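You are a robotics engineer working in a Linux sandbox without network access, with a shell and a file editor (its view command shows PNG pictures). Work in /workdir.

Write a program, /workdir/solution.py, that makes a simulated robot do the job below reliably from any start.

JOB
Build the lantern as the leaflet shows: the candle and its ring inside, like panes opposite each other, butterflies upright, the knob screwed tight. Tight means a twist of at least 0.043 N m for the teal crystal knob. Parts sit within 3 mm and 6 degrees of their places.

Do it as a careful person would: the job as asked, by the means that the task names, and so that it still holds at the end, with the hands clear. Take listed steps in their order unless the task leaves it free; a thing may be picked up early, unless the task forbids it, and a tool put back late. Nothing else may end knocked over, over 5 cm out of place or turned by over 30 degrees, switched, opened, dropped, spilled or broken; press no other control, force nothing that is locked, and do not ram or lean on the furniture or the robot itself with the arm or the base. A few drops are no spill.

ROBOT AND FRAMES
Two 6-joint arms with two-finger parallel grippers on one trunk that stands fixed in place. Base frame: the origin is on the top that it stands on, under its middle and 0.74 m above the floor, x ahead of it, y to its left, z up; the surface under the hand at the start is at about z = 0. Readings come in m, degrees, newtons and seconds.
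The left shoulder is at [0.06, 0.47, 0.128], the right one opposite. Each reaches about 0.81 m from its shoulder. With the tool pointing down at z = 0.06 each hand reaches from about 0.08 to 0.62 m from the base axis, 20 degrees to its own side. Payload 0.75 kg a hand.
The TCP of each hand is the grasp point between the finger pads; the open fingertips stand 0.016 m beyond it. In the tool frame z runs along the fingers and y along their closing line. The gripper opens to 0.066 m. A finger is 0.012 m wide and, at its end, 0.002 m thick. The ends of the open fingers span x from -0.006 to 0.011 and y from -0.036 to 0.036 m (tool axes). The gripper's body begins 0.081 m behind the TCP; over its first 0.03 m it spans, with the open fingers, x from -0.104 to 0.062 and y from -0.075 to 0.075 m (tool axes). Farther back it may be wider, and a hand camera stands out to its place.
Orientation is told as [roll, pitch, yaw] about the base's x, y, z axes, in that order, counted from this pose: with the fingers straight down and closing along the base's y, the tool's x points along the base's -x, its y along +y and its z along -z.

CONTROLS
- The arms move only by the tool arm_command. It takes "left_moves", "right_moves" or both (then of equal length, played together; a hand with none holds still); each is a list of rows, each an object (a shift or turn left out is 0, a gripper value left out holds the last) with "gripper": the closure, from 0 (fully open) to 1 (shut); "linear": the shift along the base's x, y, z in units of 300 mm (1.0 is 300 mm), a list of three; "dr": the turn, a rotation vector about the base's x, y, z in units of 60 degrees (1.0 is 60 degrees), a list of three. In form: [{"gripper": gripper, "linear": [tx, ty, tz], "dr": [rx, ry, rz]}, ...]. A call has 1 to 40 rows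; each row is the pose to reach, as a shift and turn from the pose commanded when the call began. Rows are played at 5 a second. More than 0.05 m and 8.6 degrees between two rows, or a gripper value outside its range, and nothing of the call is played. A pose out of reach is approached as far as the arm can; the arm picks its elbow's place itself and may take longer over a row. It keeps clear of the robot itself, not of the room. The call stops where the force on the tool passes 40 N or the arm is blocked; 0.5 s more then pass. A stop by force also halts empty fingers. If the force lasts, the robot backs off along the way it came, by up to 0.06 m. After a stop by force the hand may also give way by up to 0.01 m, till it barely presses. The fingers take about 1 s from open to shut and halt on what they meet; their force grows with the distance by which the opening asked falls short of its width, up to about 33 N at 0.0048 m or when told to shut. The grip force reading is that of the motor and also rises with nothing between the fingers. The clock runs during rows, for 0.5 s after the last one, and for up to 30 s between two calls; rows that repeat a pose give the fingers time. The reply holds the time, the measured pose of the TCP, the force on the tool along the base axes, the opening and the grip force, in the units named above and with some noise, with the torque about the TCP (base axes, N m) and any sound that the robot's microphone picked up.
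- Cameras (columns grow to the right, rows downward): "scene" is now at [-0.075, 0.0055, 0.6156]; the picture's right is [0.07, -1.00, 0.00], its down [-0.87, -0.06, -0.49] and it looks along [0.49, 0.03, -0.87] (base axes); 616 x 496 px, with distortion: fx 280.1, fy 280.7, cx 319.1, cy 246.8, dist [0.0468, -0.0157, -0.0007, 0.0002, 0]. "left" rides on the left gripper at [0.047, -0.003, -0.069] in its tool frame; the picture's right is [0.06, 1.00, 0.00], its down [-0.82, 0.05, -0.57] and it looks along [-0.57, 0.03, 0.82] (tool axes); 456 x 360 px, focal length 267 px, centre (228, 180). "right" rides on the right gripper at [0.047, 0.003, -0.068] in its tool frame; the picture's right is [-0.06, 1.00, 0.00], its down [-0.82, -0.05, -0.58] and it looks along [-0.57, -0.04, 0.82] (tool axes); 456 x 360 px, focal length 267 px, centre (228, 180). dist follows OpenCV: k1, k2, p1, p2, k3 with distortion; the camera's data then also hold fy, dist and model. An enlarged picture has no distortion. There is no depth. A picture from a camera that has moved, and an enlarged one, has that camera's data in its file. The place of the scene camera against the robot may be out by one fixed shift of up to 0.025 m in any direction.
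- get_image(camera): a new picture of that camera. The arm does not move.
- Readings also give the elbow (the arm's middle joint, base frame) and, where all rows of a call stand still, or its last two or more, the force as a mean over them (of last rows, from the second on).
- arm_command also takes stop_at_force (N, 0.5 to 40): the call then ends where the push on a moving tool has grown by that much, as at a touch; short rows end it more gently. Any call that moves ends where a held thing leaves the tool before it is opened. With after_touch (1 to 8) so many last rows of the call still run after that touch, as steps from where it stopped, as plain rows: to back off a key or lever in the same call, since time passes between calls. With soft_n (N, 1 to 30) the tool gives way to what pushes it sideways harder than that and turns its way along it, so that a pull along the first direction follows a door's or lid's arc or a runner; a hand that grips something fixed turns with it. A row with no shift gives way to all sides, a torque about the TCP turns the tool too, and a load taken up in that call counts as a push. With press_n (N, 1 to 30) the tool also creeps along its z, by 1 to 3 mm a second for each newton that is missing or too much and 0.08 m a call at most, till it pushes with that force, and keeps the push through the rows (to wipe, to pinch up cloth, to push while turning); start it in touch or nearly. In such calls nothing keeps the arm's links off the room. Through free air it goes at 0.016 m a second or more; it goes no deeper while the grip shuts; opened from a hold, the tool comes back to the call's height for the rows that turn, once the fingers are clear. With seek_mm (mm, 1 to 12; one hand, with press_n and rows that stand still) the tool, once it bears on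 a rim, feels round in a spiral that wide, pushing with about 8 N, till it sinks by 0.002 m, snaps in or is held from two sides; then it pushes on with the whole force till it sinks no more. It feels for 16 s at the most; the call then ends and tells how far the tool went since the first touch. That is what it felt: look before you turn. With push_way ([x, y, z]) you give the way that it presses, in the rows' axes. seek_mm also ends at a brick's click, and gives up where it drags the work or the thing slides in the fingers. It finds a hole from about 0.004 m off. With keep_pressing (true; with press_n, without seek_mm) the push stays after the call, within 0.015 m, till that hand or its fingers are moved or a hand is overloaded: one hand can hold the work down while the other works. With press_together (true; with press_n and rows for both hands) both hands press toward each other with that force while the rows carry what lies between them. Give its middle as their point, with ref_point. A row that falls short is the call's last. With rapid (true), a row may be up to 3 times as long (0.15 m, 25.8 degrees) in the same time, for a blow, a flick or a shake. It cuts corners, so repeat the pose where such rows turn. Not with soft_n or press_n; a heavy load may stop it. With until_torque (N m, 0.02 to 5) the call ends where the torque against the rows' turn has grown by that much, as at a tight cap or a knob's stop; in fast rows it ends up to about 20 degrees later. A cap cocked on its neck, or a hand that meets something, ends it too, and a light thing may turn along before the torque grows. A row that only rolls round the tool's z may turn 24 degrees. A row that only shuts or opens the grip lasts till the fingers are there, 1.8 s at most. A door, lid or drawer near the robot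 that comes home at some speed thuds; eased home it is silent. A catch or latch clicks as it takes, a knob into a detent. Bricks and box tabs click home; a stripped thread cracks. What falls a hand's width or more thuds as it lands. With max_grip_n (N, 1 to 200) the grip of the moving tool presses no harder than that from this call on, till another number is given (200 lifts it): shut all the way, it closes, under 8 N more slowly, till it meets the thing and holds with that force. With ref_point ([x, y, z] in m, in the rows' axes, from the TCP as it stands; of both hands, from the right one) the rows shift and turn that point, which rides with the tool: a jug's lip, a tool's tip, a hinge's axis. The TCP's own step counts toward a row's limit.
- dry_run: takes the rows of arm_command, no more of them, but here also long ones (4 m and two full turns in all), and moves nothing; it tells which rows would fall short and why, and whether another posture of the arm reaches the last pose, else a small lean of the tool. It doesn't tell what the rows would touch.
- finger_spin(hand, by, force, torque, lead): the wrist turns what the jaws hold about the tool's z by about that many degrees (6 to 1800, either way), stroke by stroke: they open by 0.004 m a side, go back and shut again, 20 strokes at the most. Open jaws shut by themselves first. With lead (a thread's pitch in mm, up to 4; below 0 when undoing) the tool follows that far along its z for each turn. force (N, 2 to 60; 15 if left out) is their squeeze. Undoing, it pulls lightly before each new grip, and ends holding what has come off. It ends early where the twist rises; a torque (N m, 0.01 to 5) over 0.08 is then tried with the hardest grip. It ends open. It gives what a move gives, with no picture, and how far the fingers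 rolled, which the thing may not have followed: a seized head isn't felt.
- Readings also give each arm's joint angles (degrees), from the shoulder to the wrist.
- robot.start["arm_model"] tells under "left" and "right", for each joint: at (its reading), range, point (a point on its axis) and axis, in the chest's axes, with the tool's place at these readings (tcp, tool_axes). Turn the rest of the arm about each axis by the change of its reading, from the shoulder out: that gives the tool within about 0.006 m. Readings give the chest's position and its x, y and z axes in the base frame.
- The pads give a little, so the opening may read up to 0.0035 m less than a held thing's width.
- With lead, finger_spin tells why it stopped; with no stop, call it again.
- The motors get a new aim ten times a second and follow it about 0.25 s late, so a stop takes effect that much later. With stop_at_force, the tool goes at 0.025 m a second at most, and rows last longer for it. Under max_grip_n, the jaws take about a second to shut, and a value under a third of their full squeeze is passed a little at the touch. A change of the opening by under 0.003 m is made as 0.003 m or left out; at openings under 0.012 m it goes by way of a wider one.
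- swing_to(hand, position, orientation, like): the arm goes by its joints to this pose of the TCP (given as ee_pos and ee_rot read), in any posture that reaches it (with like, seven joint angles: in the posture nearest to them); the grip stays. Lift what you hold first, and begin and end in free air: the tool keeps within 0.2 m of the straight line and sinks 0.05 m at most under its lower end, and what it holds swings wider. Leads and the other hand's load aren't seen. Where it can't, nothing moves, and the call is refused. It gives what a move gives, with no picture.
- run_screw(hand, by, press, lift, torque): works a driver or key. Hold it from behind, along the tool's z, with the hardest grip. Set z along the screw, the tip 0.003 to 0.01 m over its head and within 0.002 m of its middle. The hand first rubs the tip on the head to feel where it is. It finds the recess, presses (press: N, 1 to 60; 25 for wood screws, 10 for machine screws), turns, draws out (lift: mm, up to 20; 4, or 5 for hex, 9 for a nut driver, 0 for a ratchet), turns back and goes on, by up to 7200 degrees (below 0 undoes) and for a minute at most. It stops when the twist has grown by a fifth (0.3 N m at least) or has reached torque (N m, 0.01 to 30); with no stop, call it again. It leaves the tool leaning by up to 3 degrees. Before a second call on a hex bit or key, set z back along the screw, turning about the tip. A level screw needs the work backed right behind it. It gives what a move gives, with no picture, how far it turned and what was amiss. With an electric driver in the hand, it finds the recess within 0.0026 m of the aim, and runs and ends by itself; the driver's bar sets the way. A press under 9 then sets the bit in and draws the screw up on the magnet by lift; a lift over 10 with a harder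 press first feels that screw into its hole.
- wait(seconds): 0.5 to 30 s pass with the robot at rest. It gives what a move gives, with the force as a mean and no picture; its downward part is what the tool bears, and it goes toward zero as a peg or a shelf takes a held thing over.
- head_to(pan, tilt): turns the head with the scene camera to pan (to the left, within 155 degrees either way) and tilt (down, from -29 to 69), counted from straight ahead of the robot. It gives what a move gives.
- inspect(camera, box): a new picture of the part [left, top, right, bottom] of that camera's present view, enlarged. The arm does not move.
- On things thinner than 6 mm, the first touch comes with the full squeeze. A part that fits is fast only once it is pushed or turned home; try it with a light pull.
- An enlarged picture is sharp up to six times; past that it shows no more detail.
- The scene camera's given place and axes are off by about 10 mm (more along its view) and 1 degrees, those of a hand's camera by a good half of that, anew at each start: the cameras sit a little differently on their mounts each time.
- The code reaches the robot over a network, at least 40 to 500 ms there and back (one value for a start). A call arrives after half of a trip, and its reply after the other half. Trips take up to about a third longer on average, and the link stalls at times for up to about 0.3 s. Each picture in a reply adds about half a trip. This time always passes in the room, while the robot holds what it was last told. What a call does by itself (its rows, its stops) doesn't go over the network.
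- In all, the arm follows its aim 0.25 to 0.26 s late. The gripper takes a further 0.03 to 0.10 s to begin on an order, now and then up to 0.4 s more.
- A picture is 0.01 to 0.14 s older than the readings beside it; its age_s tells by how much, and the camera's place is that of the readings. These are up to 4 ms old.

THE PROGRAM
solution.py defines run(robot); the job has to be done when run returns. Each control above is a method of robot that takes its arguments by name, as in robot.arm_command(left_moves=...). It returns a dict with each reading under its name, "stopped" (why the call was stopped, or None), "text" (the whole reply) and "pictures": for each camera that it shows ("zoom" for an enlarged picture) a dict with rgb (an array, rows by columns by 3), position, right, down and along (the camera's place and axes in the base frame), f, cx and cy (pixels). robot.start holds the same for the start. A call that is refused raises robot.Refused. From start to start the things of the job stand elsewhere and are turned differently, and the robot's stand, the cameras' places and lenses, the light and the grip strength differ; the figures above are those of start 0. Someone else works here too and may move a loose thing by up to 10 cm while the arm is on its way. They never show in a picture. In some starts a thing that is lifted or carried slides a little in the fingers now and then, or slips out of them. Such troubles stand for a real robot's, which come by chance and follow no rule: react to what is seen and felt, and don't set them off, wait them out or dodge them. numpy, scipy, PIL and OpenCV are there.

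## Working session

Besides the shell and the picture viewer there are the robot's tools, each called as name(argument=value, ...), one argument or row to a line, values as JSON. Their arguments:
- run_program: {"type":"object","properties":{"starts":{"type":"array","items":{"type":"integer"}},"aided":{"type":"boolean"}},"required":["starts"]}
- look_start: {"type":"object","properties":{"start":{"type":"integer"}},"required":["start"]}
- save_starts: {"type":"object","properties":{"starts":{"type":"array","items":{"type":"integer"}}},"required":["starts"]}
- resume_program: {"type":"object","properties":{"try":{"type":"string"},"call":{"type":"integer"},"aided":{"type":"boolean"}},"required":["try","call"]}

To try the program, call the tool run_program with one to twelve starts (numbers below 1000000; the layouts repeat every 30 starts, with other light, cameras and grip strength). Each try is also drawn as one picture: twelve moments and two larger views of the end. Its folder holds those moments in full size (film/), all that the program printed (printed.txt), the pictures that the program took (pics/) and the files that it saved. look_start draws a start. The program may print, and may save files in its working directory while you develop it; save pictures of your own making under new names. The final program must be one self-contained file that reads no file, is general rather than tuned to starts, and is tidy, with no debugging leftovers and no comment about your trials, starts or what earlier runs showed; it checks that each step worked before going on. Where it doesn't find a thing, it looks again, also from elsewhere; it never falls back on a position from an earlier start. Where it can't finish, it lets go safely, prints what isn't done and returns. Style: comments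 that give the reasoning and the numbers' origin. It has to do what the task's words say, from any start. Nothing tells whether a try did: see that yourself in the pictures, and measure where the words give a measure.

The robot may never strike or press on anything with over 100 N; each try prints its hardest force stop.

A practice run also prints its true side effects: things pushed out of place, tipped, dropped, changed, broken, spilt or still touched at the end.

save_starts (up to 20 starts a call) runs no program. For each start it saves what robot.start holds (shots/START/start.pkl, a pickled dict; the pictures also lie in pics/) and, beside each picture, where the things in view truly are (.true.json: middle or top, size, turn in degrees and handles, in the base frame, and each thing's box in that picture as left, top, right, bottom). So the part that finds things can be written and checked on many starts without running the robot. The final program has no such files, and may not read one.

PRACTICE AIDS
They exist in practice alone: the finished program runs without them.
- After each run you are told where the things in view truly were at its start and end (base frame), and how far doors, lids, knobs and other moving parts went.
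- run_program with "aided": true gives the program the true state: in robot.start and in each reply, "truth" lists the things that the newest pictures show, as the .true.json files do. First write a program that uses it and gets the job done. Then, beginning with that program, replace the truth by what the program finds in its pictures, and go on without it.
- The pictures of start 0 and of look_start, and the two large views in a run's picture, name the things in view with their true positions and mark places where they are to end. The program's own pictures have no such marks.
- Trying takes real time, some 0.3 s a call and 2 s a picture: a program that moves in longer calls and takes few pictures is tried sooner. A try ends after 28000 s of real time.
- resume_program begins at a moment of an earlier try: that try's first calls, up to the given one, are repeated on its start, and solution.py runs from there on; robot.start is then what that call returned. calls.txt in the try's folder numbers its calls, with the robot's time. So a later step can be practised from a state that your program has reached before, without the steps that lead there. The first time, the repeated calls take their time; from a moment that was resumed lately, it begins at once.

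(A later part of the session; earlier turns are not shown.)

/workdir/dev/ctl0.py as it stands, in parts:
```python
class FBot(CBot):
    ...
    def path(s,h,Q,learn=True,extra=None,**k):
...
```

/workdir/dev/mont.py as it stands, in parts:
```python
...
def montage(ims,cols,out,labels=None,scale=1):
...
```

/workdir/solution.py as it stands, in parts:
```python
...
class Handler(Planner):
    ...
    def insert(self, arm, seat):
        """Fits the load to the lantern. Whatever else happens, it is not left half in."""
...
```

run_program(
  starts=[301,304,311,314,317,318,319,320,321,325,327,328],
)

```text
start 301: the program ran to its end; ended at 1481 s after 626 calls; force stops 0; side effects: none; picture: runs/048_start301/film.png
truly, at the start (base frame, m): lantern base middle [0.247, -0.047, 0.021], turned -43.0 degrees; cream votive candle middle [0.096, 0.1, 0.045], turned -79.0 degrees; gold candle ring middle [0.102, -0.108, 0.014], turned 4.0 degrees; lantern post middle [0.201, 0.09, 0.082], turned -90.0 degrees; butterfly pane middle [0.199, -0.19, 0.066], turned -90.0 degrees; lantern post middle [0.249, 0.09, 0.082], turned -90.0 degrees; teal pane middle [0.295, -0.19, 0.066], turned -90.0 degrees; lantern post middle [0.297, 0.09, 0.082], turned -90.0 degrees; butterfly pane middle [0.247, -0.19, 0.066], turned -90.0 degrees; lantern post middle [0.345, 0.09, 0.082], turned -90.0 degrees; teal pane middle [0.343, -0.19, 0.066], turned -90.0 degrees; lantern roof middle [0.247, 0.281, 0.033], turned -23.0 degrees; teal crystal knob middle [0.223, -0.278, 0.022], turned -45.0 degrees; post rack middle [0.273, 0.09, 0.019], turned -90.0 degrees; leaflet middle [0.49, -0.035, 0.133], turned -90.0 degrees; green project board middle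 [0.223, -0.035, 0.004], turned -90.0 degrees
truly, at the end (base frame, m): lantern base middle [0.259, -0.043, 0.021], turned 12.0 degrees; lantern post middle [0.207, -0.009, 0.079], turned -78.0 degrees; teal pane middle [0.249, 0.001, 0.08], turned -168.0 degrees; lantern post middle [0.225, -0.095, 0.079], turned -169.0 degrees; butterfly pane middle [0.215, -0.052, 0.08], turned -77.0 degrees; lantern post middle [0.293, 0.01, 0.079], turned -167.0 degrees; teal pane middle [0.268, -0.086, 0.08], turned -168.0 degrees; lantern roof middle [0.259, -0.043, 0.159], turned 13.0 degrees; teal crystal knob middle [0.259, -0.043, 0.191], turned -78.0 degrees; pane rack middle [0.272, -0.191, 0.02], turned -90.0 degrees; post rack middle [0.273, 0.091, 0.019], turned -90.0 degrees; green project board middle [0.223, -0.035, 0.004], turned -90.0 degrees; leaflet middle [0.49, -0.035, 0.133], turned -90.0 degrees
The lantern is built and its knob is tight.

start 304: the program ran to its end; ended at 1374 s after 637 calls; force stops 0; side effects: none; picture: runs/048_start304/film.png
truly, at the start (base frame, m): lantern base middle [0.287, -0.057, 0.021], turned -168.0 degrees; cream votive candle middle [0.001, 0.1, 0.037], turned 22.0 degrees; gold candle ring middle [0.104, -0.048, 0.014], turned -153.0 degrees; lantern post middle [0.201, 0.09, 0.082], turned -90.0 degrees; butterfly pane middle [0.199, -0.19, 0.066], turned -90.0 degrees; lantern post middle [0.249, 0.09, 0.082], turned -90.0 degrees; teal pane middle [0.295, -0.19, 0.066], turned -90.0 degrees; lantern post middle [0.297, 0.09, 0.082], turned -90.0 degrees; butterfly pane middle [0.247, -0.19, 0.066], turned -90.0 degrees; lantern post middle [0.345, 0.09, 0.082], turned -90.0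 degrees; teal pane middle [0.343, -0.19, 0.066], turned -90.0 degrees; lantern roof middle [0.347, 0.27, 0.033], turned -128.0 degrees; teal crystal knob middle [0.231, -0.325, 0.022], turned -87.0 degrees; post rack middle [0.273, 0.09, 0.019], turned -90.0 degrees; green project board middle [0.223, -0.035, 0.004], turned -90.0 degrees; leaflet middle [0.49, -0.035, 0.133], turned -90.0 degrees
truly, at the end (base frame, m): lantern base middle [0.261, -0.038, 0.021], turned -165.0 degrees; lantern post middle [0.207, -0.007, 0.079], turned -75.0 degrees; butterfly pane middle [0.218, -0.05, 0.08], turned -75.0 degrees; teal pane middle [0.249, 0.005, 0.08], turned -165.0 degrees; lantern post middle [0.23, -0.092, 0.079], turned -76.0 degrees; lantern post middle [0.292, 0.016, 0.079], turned -164.0 degrees; teal pane middle [0.272, -0.081, 0.08], turned -165.0 degrees; lantern roof middle [0.261, -0.038, 0.159], turned -165.0 degrees; teal crystal knob middle [0.261, -0.038, 0.191], turned -164.0 degrees; pane rack middle [0.273, -0.19, 0.02], turned -90.0 degrees; post rack middle [0.273, 0.091, 0.019], turned -90.0 degrees; green project board middle [0.223, -0.035, 0.004], turned -90.0 degrees; leaflet middle [0.49, -0.035, 0.133], turned -90.0 degrees
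The lantern is built and its knob is tight.

start 311: the program ran to its end; ended at 1285 s after 602 calls; force stops 0; side effects: none; picture: runs/048_start311/film.png
truly, at the start (base frame, m): lantern base middle [0.223, -0.035, 0.021], turned -90.0 degrees; cream votive candle middle [0.095, 0.172, 0.045], turned -179.0 degrees; gold candle ring middle [0.072, -0.255, 0.014], turned -54.0 degrees; lantern post middle [0.201, 0.09, 0.082], turned -90.0 degrees; butterfly pane middle [0.199, -0.19, 0.066], turned -90.0 degrees; lantern post middle [0.249, 0.09, 0.082], turned -90.0 degrees; teal pane middle [0.295, -0.19, 0.066], turned -90.0 degrees; lantern post middle [0.297, 0.09, 0.082], turned -90.0 degrees; butterfly pane middle [0.247, -0.19, 0.066], turned -90.0 degrees; lantern post middle [0.345, 0.09, 0.082], turned -90.0 degrees; teal pane middle [0.343, -0.19, 0.066], turned -90.0 degrees; lantern roof middle [0.258, 0.269, 0.033], turned -94.0 degrees; teal crystal knob middle [0.308, -0.3, 0.022], turned 106.0 degrees; post rack middle [0.273, 0.09, 0.019], turned -90.0 degrees; leaflet middle [0.49, -0.035, 0.133], turned -90.0 degrees; green project board middle [0.223, -0.035, 0.004], turned -90.0 degrees
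truly, at the end (base frame, m): lantern base middle [0.265, -0.041, 0.021], turned -76.0 degrees; lantern post middle [0.211, -0.009, 0.079], turned -76.0 degrees; butterfly pane middle [0.222, -0.052, 0.08], turned -76.0 degrees; teal pane middle [0.254, 0.002, 0.08], turned -166.0 degrees; lantern post middle [0.233, -0.094, 0.079], turned -76.0 degrees; lantern post middle [0.297, 0.013, 0.079], turned -166.0 degrees; teal pane middle [0.276, -0.084, 0.08], turned -165.0 degrees; lantern roof middle [0.265, -0.041, 0.159], turned -75.0 degrees; teal crystal knob middle [0.265, -0.041, 0.191], turned -75.0 degrees; pane rack middle [0.273, -0.19, 0.02], turned -90.0 degrees; post rack middle [0.272, 0.091, 0.019], turned -90.0 degrees; green project board middle [0.223, -0.035, 0.004], turned -90.0 degrees; leaflet middle [0.49, -0.035, 0.133], turned -90.0 degrees
The lantern is built and its knob is tight.

start 314: the program ran to its end; ended at 1311 s after 642 calls; force stops 0; side effects: none; picture: runs/048_start314/film.png
truly, at the start (base frame, m): lantern base middle [0.283, -0.01, 0.021], turned 84.0 degrees; cream votive candle middle [0.139, 0.172, 0.045], turned -116.0 degrees; gold candle ring middle [0.145, -0.071, 0.014], turned 81.0 degrees; lantern post middle [0.201, 0.09, 0.082], turned -90.0 degrees; butterfly pane middle [0.199, -0.19, 0.066], turned -90.0 degrees; lantern post middle [0.249, 0.09, 0.082], turned -90.0 degrees; teal pane middle [0.295, -0.19, 0.066], turned -90.0 degrees; lantern post middle [0.297, 0.09, 0.082], turned -90.0 degrees; butterfly pane middle [0.247, -0.19, 0.066], turned -90.0 degrees; lantern post middle [0.345, 0.09, 0.082], turned -90.0 degrees; teal pane middle [0.343, -0.19, 0.066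], turned -90.0 degrees; lantern roof middle [0.259, 0.232, 0.033], turned 164.0 degrees; teal crystal knob middle [0.241, -0.348, 0.022], turned -168.0 degrees; post rack middle [0.273, 0.09, 0.019], turned -90.0 degrees; leaflet middle [0.495, -0.046, 0.133], turned -91.0 degrees; green project board middle [0.223, -0.035, 0.004], turned -90.0 degrees
truly, at the end (base frame, m): lantern base middle [0.269, -0.045, 0.021], turned 104.0 degrees; lantern post middle [0.215, -0.013, 0.079], turned -75.0 degrees; butterfly pane middle [0.226, -0.057, 0.08], turned -75.0 degrees; lantern post middle [0.323, -0.076, 0.079], turned -165.0 degrees; teal pane middle [0.258, -0.002, 0.08], turned -165.0 degrees; lantern post middle [0.238, -0.098, 0.079], turned -75.0 degrees; lantern post middle [0.301, 0.009, 0.079], turned -166.0 degrees; teal pane middle [0.281, -0.087, 0.08], turned -165.0 degrees; lantern roof middle [0.269, -0.045, 0.159], turned -165.0 degrees; teal crystal knob middle [0.269, -0.045, 0.191], turned -75.0 degrees; pane rack middle [0.272, -0.191, 0.02], turned -90.0 degrees; post rack middle [0.272, 0.091, 0.019], turned -90.0 degrees; leaflet middle [0.495, -0.046, 0.133], turned -91.0 degrees; green project board middle [0.223, -0.035, 0.004], turned -90.0 degrees
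The lantern is built and its knob is tight.

start 317: the program ran to its end; ended at 1323 s after 621 calls; force stops 0; side effects: none; picture: runs/048_start317/film.png
truly, at the start (base frame, m): lantern base middle [0.293, -0.031, 0.021], turned 24.0 degrees; cream votive candle middle [0.115, 0.148, 0.045], turned -168.0 degrees; gold candle ring middle [0.119, -0.203, 0.014], turned 104.0 degrees; lantern post middle [0.201, 0.084, 0.082], turned -90.0 degrees; butterfly pane middle [0.199, -0.196, 0.066], turned -90.0 degrees; lantern post middle [0.249, 0.084, 0.082], turned -90.0 degrees; teal pane middle [0.295, -0.196, 0.066], turned -90.0 degrees; lantern post middle [0.297, 0.084, 0.082], turned -90.0 degrees; butterfly pane middle [0.247, -0.196, 0.066], turned -90.0 degrees; lantern post middle [0.345, 0.084, 0.082], turned -90.0 degrees; teal pane middle [0.343, -0.196, 0.066], turned -90.0 degrees; lantern roof middle [0.25, 0.216, 0.033], turned -109.0 degrees; teal crystal knob middle [0.105, -0.293, 0.022], turned -151.0 degrees; pane rack middle [0.272, -0.196, 0.02], turned -90.0 degrees; post rack middle [0.273, 0.084, 0.019], turned -90.0 degrees; leaflet middle [0.502, -0.045, 0.133], turned -90.0 degrees
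truly, at the end (base frame, m): lantern base middle [0.266, -0.035, 0.021], turned 16.0 degrees; lantern post middle [0.235, -0.09, 0.079], turned -166.0 degrees; butterfly pane middle [0.253, 0.007, 0.08], turned -164.0 degrees; lantern post middle [0.32, -0.066, 0.079], turned -164.0 degrees; lantern post middle [0.296, 0.019, 0.079], turned -164.0 degrees; butterfly pane middle [0.277, -0.078, 0.08], turned -164.0 degrees; lantern post middle [0.211, -0.005, 0.079], turned -75.0 degrees; teal pane middle [0.223, -0.047, 0.08], turned -74.0 degrees; lantern roof middle [0.266, -0.035, 0.159], turned -74.0 degrees; teal crystal knob middle [0.266, -0.035, 0.191], turned -165.0 degrees; pane rack middle [0.272, -0.197, 0.02], turned -90.0 degrees; post rack middle [0.272, 0.084, 0.019], turned -90.0 degrees; green project board middle [0.223, -0.041, 0.004], turned -90.0 degrees; leaflet middle [0.502, -0.045, 0.133], turned -90.0 degrees
The lantern is built and its knob is tight.

start 318: the program ran to its end; ended at 1557 s after 635 calls; force stops 0; side effects: none; picture: runs/048_start318/film.png
truly, at the start (base frame, m): lantern base middle [0.257, -0.05, 0.021], turned 179.0 degrees; cream votive candle middle [0.09, 0.029, 0.045], turned 95.0 degrees; gold candle ring middle [0.077, -0.14, 0.014], turned 58.0 degrees; lantern post middle [0.201, 0.09, 0.082], turned -90.0 degrees; butterfly pane middle [0.199, -0.19, 0.066], turned -90.0 degrees; lantern post middle [0.249, 0.09, 0.082], turned -90.0 degrees; teal pane middle [0.295, -0.19, 0.066], turned -90.0 degrees; lantern post middle [0.297, 0.09, 0.082], turned -90.0 degrees; butterfly pane middle [0.247, -0.19, 0.066], turned -90.0 degrees; lantern post middle [0.345, 0.09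, 0.082], turned -90.0 degrees; teal pane middle [0.343, -0.19, 0.066], turned -90.0 degrees; lantern roof middle [0.226, 0.257, 0.033], turned -107.0 degrees; teal crystal knob middle [0.152, -0.307, 0.022], turned -18.0 degrees; leaflet middle [0.497, -0.04, 0.133], turned -89.0 degrees; post rack middle [0.273, 0.09, 0.019], turned -90.0 degrees; green project board middle [0.223, -0.035, 0.004], turned -90.0 degrees
truly, at the end (base frame, m): lantern base middle [0.259, -0.045, 0.021], turned -165.0 degrees; lantern post middle [0.227, -0.099, 0.079], turned -76.0 degrees; butterfly pane middle [0.216, -0.056, 0.08], turned -75.0 degrees; teal pane middle [0.248, -0.002, 0.08], turned -165.0 degrees; lantern post middle [0.205, -0.013, 0.079], turned -165.0 degrees; lantern post middle [0.291, 0.009, 0.079], turned -165.0 degrees; teal pane middle [0.269, -0.088, 0.08], turned -166.0 degrees; lantern roof middle [0.259, -0.045, 0.159], turned -76.0 degrees; teal crystal knob middle [0.259, -0.045, 0.191], turned -76.0 degrees; pane rack middle [0.272, -0.191, 0.02], turned -90.0 degrees; post rack middle [0.273, 0.09, 0.019], turned -90.0 degrees; green project board middle [0.223, -0.035, 0.004], turned -90.0 degrees; leaflet middle [0.497, -0.04, 0.133], turned -89.0 degrees
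The lantern is built and its knob is tight.

start 319: the program ran to its end; ended at 1376 s after 658 calls; force stops 0; side effects: none; picture: runs/048_start319/film.png
truly, at the start (base frame, m): lantern base middle [0.237, -0.015, 0.021], turned 94.0 degrees; cream votive candle middle [0.115, 0.16, 0.045], turned -105.0 degrees; gold candle ring middle [0.096, 0.004, 0.014], turned -177.0 degrees; lantern post middle [0.201, 0.09, 0.082], turned -90.0 degrees; butterfly pane middle [0.199, -0.19, 0.066], turned -90.0 degrees; lantern post middle [0.249, 0.09, 0.082], turned -90.0 degrees; teal pane middle [0.295, -0.19, 0.066], turned -90.0 degrees; lantern post middle [0.297, 0.09, 0.082], turned -90.0 degrees; butterfly pane middle [0.247, -0.19, 0.066], turned -90.0 degrees; lantern post middle [0.345, 0.09, 0.082], turned -90.0 degrees; teal pane middle [0.343, -0.19, 0.066], turned -90.0 degrees; lantern roof middle [0.282, 0.249, 0.033], turned 82.0 degrees; teal crystal knob middle [0.278, -0.291, 0.022], turned 4.0 degrees; post rack middle [0.273, 0.09, 0.019], turned -90.0 degrees; leaflet middle [0.49, -0.035, 0.133], turned -90.0 degrees; pane rack middle [0.273, -0.19, 0.02], turned -90.0 degrees
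truly, at the end (base frame, m): lantern base middle [0.269, -0.043, 0.021], turned 105.0 degrees; lantern post middle [0.238, -0.097, 0.079], turned -76.0 degrees; butterfly pane middle [0.226, -0.055, 0.08], turned -74.0 degrees; teal pane middle [0.257, 0.0, 0.08], turned -165.0 degrees; lantern post middle [0.215, -0.012, 0.079], turned -164.0 degrees; lantern post middle [0.3, 0.011, 0.079], turned -166.0 degrees; teal pane middle [0.28, -0.086, 0.08], turned -165.0 degrees; lantern roof middle [0.269, -0.043, 0.159], turned 15.0 degrees; teal crystal knob middle [0.269, -0.043, 0.191], turned -165.0 degrees; pane rack middle [0.272, -0.191, 0.02], turned -90.0 degrees; post rack middle [0.272, 0.089, 0.019], turned -90.0 degrees; green project board middle [0.223, -0.035, 0.004], turned -90.0 degrees; leaflet middle [0.49, -0.035, 0.133], turned -90.0 degrees
The lantern is built and its knob is tight.

start 320: the program ran to its end; ended at 1260 s after 608 calls; force stops 0; side effects: none; picture: runs/048_start320/film.png
truly, at the start (base frame, m): lantern base middle [0.315, -0.01, 0.021], turned 176.0 degrees; cream votive candle middle [0.1, 0.171, 0.045], turned 41.0 degrees; gold candle ring middle [0.108, -0.12, 0.014], turned -25.0 degrees; lantern post middle [0.201, 0.09, 0.082], turned -90.0 degrees; butterfly pane middle [0.199, -0.19, 0.066], turned -90.0 degrees; lantern post middle [0.249, 0.09, 0.082], turned -90.0 degrees; teal pane middle [0.295, -0.19, 0.066], turned -90.0 degrees; lantern post middle [0.297, 0.09, 0.082], turned -90.0 degrees; butterfly pane middle [0.247, -0.19, 0.066], turned -90.0 degrees; lantern post middle [0.345, 0.09, 0.082], turned -90.0 degrees; teal pane middle [0.343, -0.19, 0.066], turned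 -90.0 degrees; lantern roof middle [0.295, 0.232, 0.033], turned -169.0 degrees; teal crystal knob middle [0.218, -0.336, 0.022], turned 147.0 degrees; post rack middle [0.273, 0.09, 0.019], turned -90.0 degrees; pane rack middle [0.273, -0.19, 0.02], turned -90.0 degrees; leaflet middle [0.496, -0.025, 0.133], turned -89.0 degrees
truly, at the end (base frame, m): lantern base middle [0.266, -0.044, 0.021], turned -166.0 degrees; lantern post middle [0.213, -0.012, 0.079], turned -76.0 degrees; butterfly pane middle [0.223, -0.055, 0.08], turned -76.0 degrees; lantern post middle [0.319, -0.076, 0.079], turned -166.0 degrees; teal pane middle [0.255, -0.001, 0.08], turned -166.0 degrees; lantern post middle [0.234, -0.097, 0.079], turned -77.0 degrees; lantern post middle [0.298, 0.01, 0.079], turned -166.0 degrees; teal pane middle [0.276, -0.087, 0.08], turned -166.0 degrees; lantern roof middle [0.266, -0.044, 0.159], turned 104.0 degrees; teal crystal knob middle [0.266, -0.044, 0.191], turned -76.0 degrees; pane rack middle [0.272, -0.191, 0.02], turned -90.0 degrees; post rack middle [0.272, 0.091, 0.019], turned -90.0 degrees; green project board middle [0.223, -0.035, 0.004], turned -90.0 degrees; leaflet middle [0.496, -0.025, 0.133], turned -89.0 degrees
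The lantern is built and its knob is tight.

start 321: the program ran to its end; ended at 1438 s after 682 calls; force stops 0; side effects: none; picture: runs/048_start321/film.png
truly, at the start (base frame, m): lantern base middle [0.233, -0.017, 0.021], turned -80.0 degrees; cream votive candle middle [0.102, 0.154, 0.045], turned -122.0 degrees; gold candle ring middle [0.074, -0.193, 0.014], turned 146.0 degrees; lantern post middle [0.201, 0.09, 0.082], turned -90.0 degrees; butterfly pane middle [0.199, -0.19, 0.066], turned -90.0 degrees; lantern post middle [0.249, 0.09, 0.082], turned -90.0 degrees; teal pane middle [0.295, -0.19, 0.066], turned -90.0 degrees; lantern post middle [0.297, 0.09, 0.082], turned -90.0 degrees; butterfly pane middle [0.247, -0.19, 0.066], turned -90.0 degrees; lantern post middle [0.345, 0.09, 0.082], turned -90.0 degrees; teal pane middle [0.343, -0.19, 0.066], turned -90.0 degrees; lantern roof middle [0.328, 0.265, 0.033], turned 28.0 degrees; teal crystal knob middle [0.28, -0.33, 0.022], turned 30.0 degrees; post rack middle [0.273, 0.09, 0.019], turned -90.0 degrees; pane rack middle [0.273, -0.19, 0.02], turned -90.0 degrees; leaflet middle [0.49, -0.035, 0.133], turned -90.0 degrees
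truly, at the end (base frame, m): lantern base middle [0.267, -0.043, 0.021], turned -75.0 degrees; lantern post middle [0.213, -0.012, 0.079], turned -75.0 degrees; butterfly pane middle [0.223, -0.055, 0.08], turned -75.0 degrees; teal pane middle [0.255, 0.0, 0.08], turned -165.0 degrees; lantern post middle [0.235, -0.097, 0.079], turned -75.0 degrees; lantern post middle [0.298, 0.011, 0.079], turned -166.0 degrees; teal pane middle [0.277, -0.086, 0.08], turned -165.0 degrees; lantern roof middle [0.266, -0.043, 0.159], turned -75.0 degrees; teal crystal knob middle [0.266, -0.043, 0.191], turned -76.0 degrees; pane rack middle [0.272, -0.19, 0.02], turned -90.0 degrees; post rack middle [0.273, 0.091, 0.019], turned -90.0 degrees; green project board middle [0.223, -0.035, 0.004], turned -90.0 degrees; leaflet middle [0.49, -0.035, 0.133], turned -90.0 degrees
The lantern is built and its knob is tight.

start 325: the program ran to its end; ended at 1431 s after 658 calls; force stops 0; side effects: none; picture: runs/048_start325/film.png
truly, at the start (base frame, m): lantern base middle [0.245, -0.03, 0.021], turned -153.0 degrees; cream votive candle middle [0.157, 0.229, 0.045], turned 108.0 degrees; gold candle ring middle [0.089, -0.233, 0.014], turned -177.0 degrees; lantern post middle [0.201, 0.09, 0.082], turned -90.0 degrees; butterfly pane middle [0.199, -0.19, 0.066], turned -90.0 degrees; lantern post middle [0.249, 0.09, 0.082], turned -90.0 degrees; teal pane middle [0.295, -0.19, 0.066], turned -90.0 degrees; lantern post middle [0.297, 0.09, 0.082], turned -90.0 degrees; butterfly pane middle [0.247, -0.19, 0.066], turned -90.0 degrees; lantern post middle [0.345, 0.09, 0.082], turned -90.0 degrees; teal pane middle [0.343, -0.19, 0.066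], turned -90.0 degrees; lantern roof middle [0.329, 0.266, 0.033], turned 75.0 degrees; teal crystal knob middle [0.255, -0.275, 0.022], turned 106.0 degrees; pane rack middle [0.273, -0.19, 0.02], turned -90.0 degrees; post rack middle [0.273, 0.09, 0.019], turned -90.0 degrees; leaflet middle [0.49, -0.035, 0.133], turned -90.0 degrees
truly, at the end (base frame, m): lantern base middle [0.269, -0.046, 0.021], turned -76.0 degrees; lantern post middle [0.216, -0.014, 0.079], turned -77.0 degrees; butterfly pane middle [0.226, -0.056, 0.08], turned -75.0 degrees; lantern post middle [0.323, -0.078, 0.079], turned -166.0 degrees; teal pane middle [0.258, -0.003, 0.08], turned -166.0 degrees; lantern post middle [0.237, -0.099, 0.079], turned -77.0 degrees; butterfly pane middle [0.312, -0.035, 0.08], turned -75.0 degrees; lantern post middle [0.301, 0.008, 0.079], turned -165.0 degrees; teal pane middle [0.279, -0.089, 0.08], turned -166.0 degrees; lantern roof middle [0.269, -0.045, 0.159], turned 104.0 degrees; teal crystal knob middle [0.269, -0.045, 0.191], turned -76.0 degrees; pane rack middle [0.273, -0.19, 0.02], turned -90.0 degrees; post rack middle [0.271, 0.092, 0.019], turned -90.0 degrees; green project board middle [0.223, -0.035, 0.004], turned -90.0 degrees; leaflet middle [0.49, -0.035, 0.133], turned -90.0 degrees
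The lantern is built and its knob is tight.

start 327: the program ran to its end; ended at 1361 s after 628 calls; force stops 0; side effects: none; picture: runs/048_start327/film.png
truly, at the start (base frame, m): lantern base middle [0.217, -0.019, 0.021], turned -77.0 degrees; cream votive candle middle [0.124, 0.215, 0.045], turned -21.0 degrees; gold candle ring middle [0.129, -0.219, 0.014], turned -61.0 degrees; lantern post middle [0.201, 0.09, 0.082], turned -90.0 degrees; butterfly pane middle [0.199, -0.19, 0.066], turned -90.0 degrees; lantern post middle [0.249, 0.09, 0.082], turned -90.0 degrees; teal pane middle [0.295, -0.19, 0.066], turned -90.0 degrees; lantern post middle [0.297, 0.09, 0.082], turned -90.0 degrees; butterfly pane middle [0.247, -0.19, 0.066], turned -90.0 degrees; lantern post middle [0.345, 0.09, 0.082], turned -90.0 degrees; teal pane middle [0.343, -0.19, 0.066], turned -90.0 degrees; lantern roof middle [0.285, 0.274, 0.033], turned 117.0 degrees; teal crystal knob middle [0.201, -0.332, 0.022], turned 93.0 degrees; post rack middle [0.273, 0.09, 0.019], turned -90.0 degrees; leaflet middle [0.5, -0.02, 0.133], turned -89.0 degrees; green project board middle [0.223, -0.035, 0.004], turned -90.0 degrees
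truly, at the end (base frame, m): lantern base middle [0.26, -0.041, 0.021], turned -75.0 degrees; cream votive candle middle [0.26, -0.041, 0.064], turned -82.0 degrees; lantern post middle [0.228, -0.094, 0.079], turned -165.0 degrees; lantern post middle [0.207, -0.009, 0.079], turned -165.0 degrees; teal pane middle [0.248, 0.002, 0.08], turned -166.0 degrees; lantern post middle [0.292, 0.013, 0.079], turned -166.0 degrees; butterfly pane middle [0.217, -0.051, 0.08], turned -75.0 degrees; lantern post middle [0.314, -0.072, 0.079], turned -76.0 degrees; teal pane middle [0.27, -0.083, 0.08], turned -166.0 degrees; lantern roof middle [0.26, -0.04, 0.159], turned 15.0 degrees; teal crystal knob middle [0.26, -0.04, 0.191], turned -165.0 degrees; pane rack middle [0.273, -0.19, 0.02], turned -90.0 degrees; post rack middle [0.272, 0.091, 0.019], turned -90.0 degrees; green project board middle [0.223, -0.035, 0.004], turned -90.0 degrees; leaflet middle [0.5, -0.02, 0.133], turned -89.0 degrees
The lantern is built and its knob is tight.

start 328: the program ran to its end; ended at 1387 s after 673 calls; force stops 0; side effects: none; picture: runs/048_start328/film.png
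truly, at the start (base frame, m): lantern base middle [0.325, -0.075, 0.021], turned 8.0 degrees; cream votive candle middle [0.204, 0.156, 0.045], turned -93.0 degrees; gold candle ring middle [0.206, -0.177, 0.014], turned -167.0 degrees; lantern post middle [0.299, 0.069, 0.082], turned -90.0 degrees; butterfly pane middle [0.295, -0.211, 0.066], turned -90.0 degrees; lantern post middle [0.347, 0.069, 0.082], turned -90.0 degrees; teal pane middle [0.391, -0.212, 0.066], turned -90.0 degrees; lantern post middle [0.395, 0.068, 0.082], turned -90.0 degrees; butterfly pane middle [0.343, -0.211, 0.066], turned -90.0 degrees; lantern post middle [0.443, 0.068, 0.082], turned -90.0 degrees; teal pane middle [0.439, -0.212, 0.066], turned -90.0 degrees; lantern roof middle [0.326, 0.201, 0.033], turned -7.0 degrees; teal crystal knob middle [0.345, -0.35, 0.022], turned 161.0 degrees; post rack middle [0.371, 0.068, 0.019], turned -90.0 degrees; green project board middle [0.32, -0.056, 0.004], turned -90.0 degrees; pane rack middle [0.369, -0.212, 0.02], turned -90.0 degrees
truly, at the end (base frame, m): lantern base middle [0.269, -0.058, 0.021], turned 14.0 degrees; cream votive candle middle [0.27, -0.058, 0.064], turned -136.0 degrees; gold candle ring middle [0.27, -0.057, 0.04], turned -139.0 degrees; lantern post middle [0.322, -0.09, 0.079], turned -76.0 degrees; butterfly pane middle [0.312, -0.048, 0.08], turned -76.0 degrees; lantern post middle [0.301, -0.005, 0.079], turned -166.0 degrees; teal pane middle [0.258, -0.015, 0.08], turned -166.0 degrees; lantern post middle [0.216, -0.026, 0.079], turned -165.0 degrees; butterfly pane middle [0.226, -0.069, 0.08], turned -76.0 degrees; lantern post middle [0.237, -0.111, 0.079], turned -77.0 degrees; teal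 pane middle [0.279, -0.101, 0.08], turned -166.0 degrees; lantern roof middle [0.269, -0.058, 0.159], turned 14.0 degrees; teal crystal knob middle [0.269, -0.058, 0.191], turned -76.0 degrees; pane rack middle [0.368, -0.212, 0.02], turned -90.0 degrees; post rack middle [0.371, 0.069, 0.019], turned -90.0 degrees; green project board middle [0.32, -0.056, 0.004], turned -90.0 degrees
Trying again, as the ring is not where it should be.
The lantern is built and its knob is tight.
```

```bash
cd /workdir && ls runs/048_start328/film; python - <<'E'
import cv2,glob,sys,numpy as np
sys.path.insert(0,'dev'); from mont import montage
ims=[];lab=[]
for d in sorted(glob.glob('runs/048_*')):
    fs=sorted(glob.glob(d+'/pics/*_zoom.png'),key=lambda f:int(f.split('/')[-1].split('_')[0]))
    im=cv2.imread(sorted(glob.glob(d+'/film/*.png'))[11]); h,w=im.shape[:2]
    ims.append(cv2.resize(im[int(.22*h):int(.68*h),int(.42*w):int(.80*w)],(340,330),interpolation=cv2.INTER_CUBIC)); lab.append(d[-3:])
montage(ims,4,'view/end048.png',lab)
E
cmp solution.py runs/048_start328/solution.py && echo same
```

```text
00_0s.png
01_45s.png
02_95s.png
03_165s.png
04_233s.png
05_322s.png
06_449s.png
07_630s.png
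08_822s.png
09_1015s.png
10_1186s.png
11_1387s.png
same
```

View /workdir/view/end048.png

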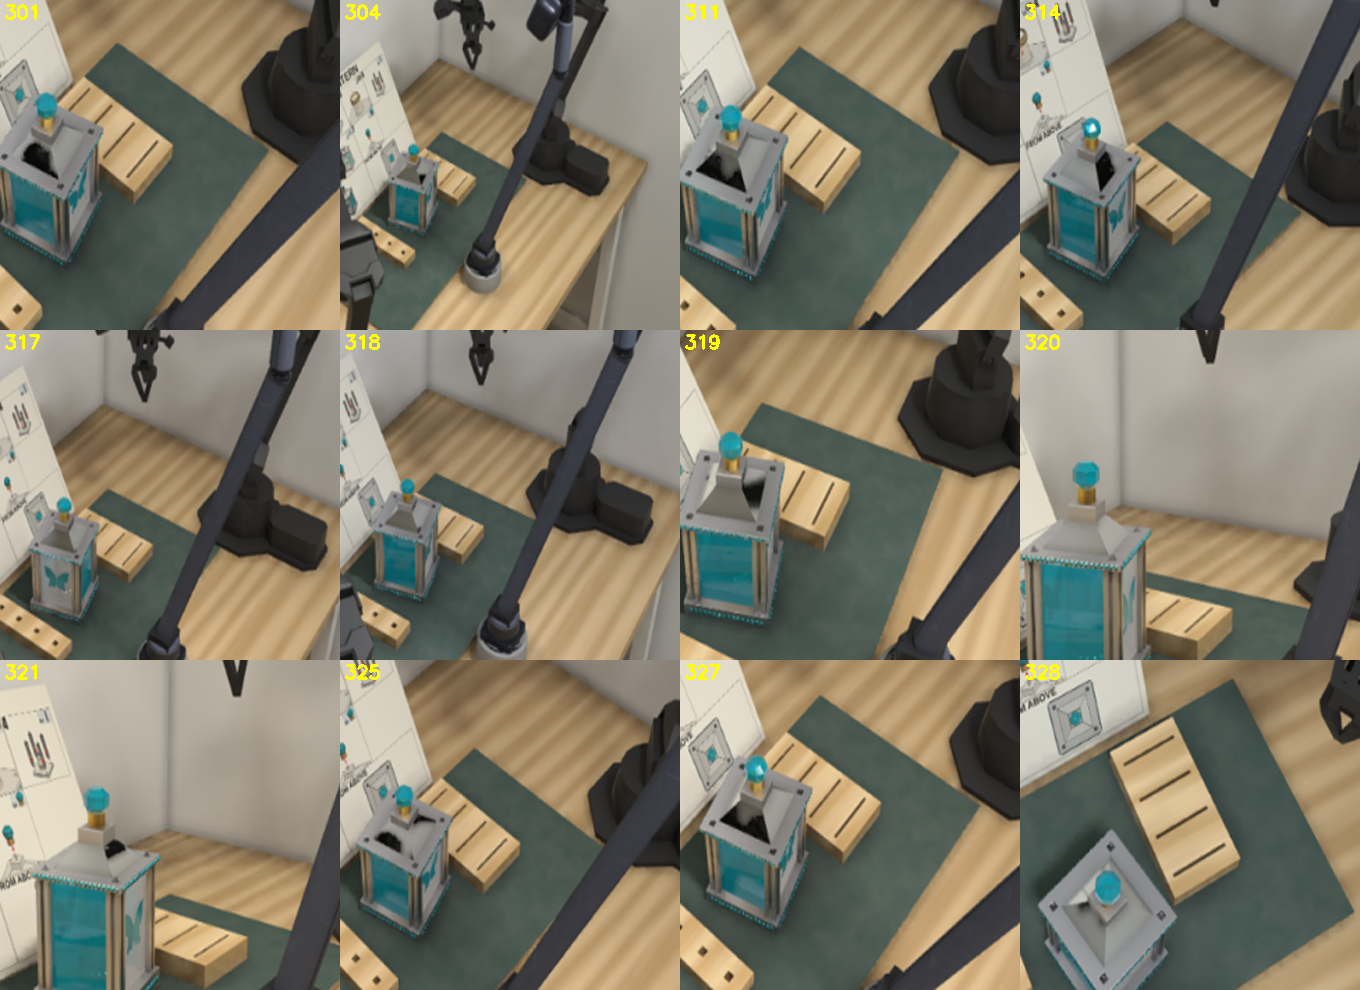

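View /workdir/runs/048_start328/film.png

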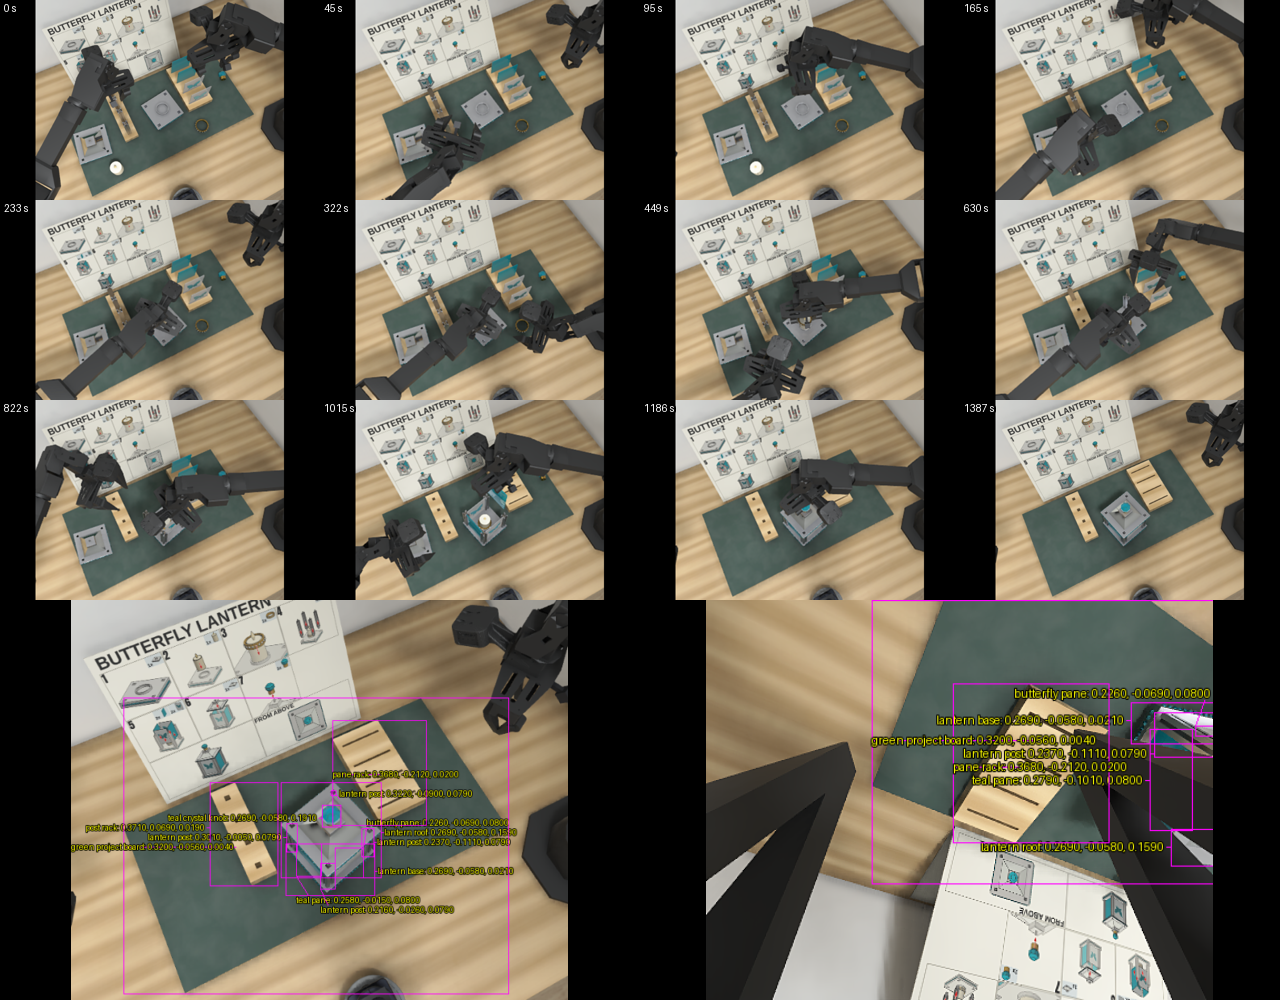

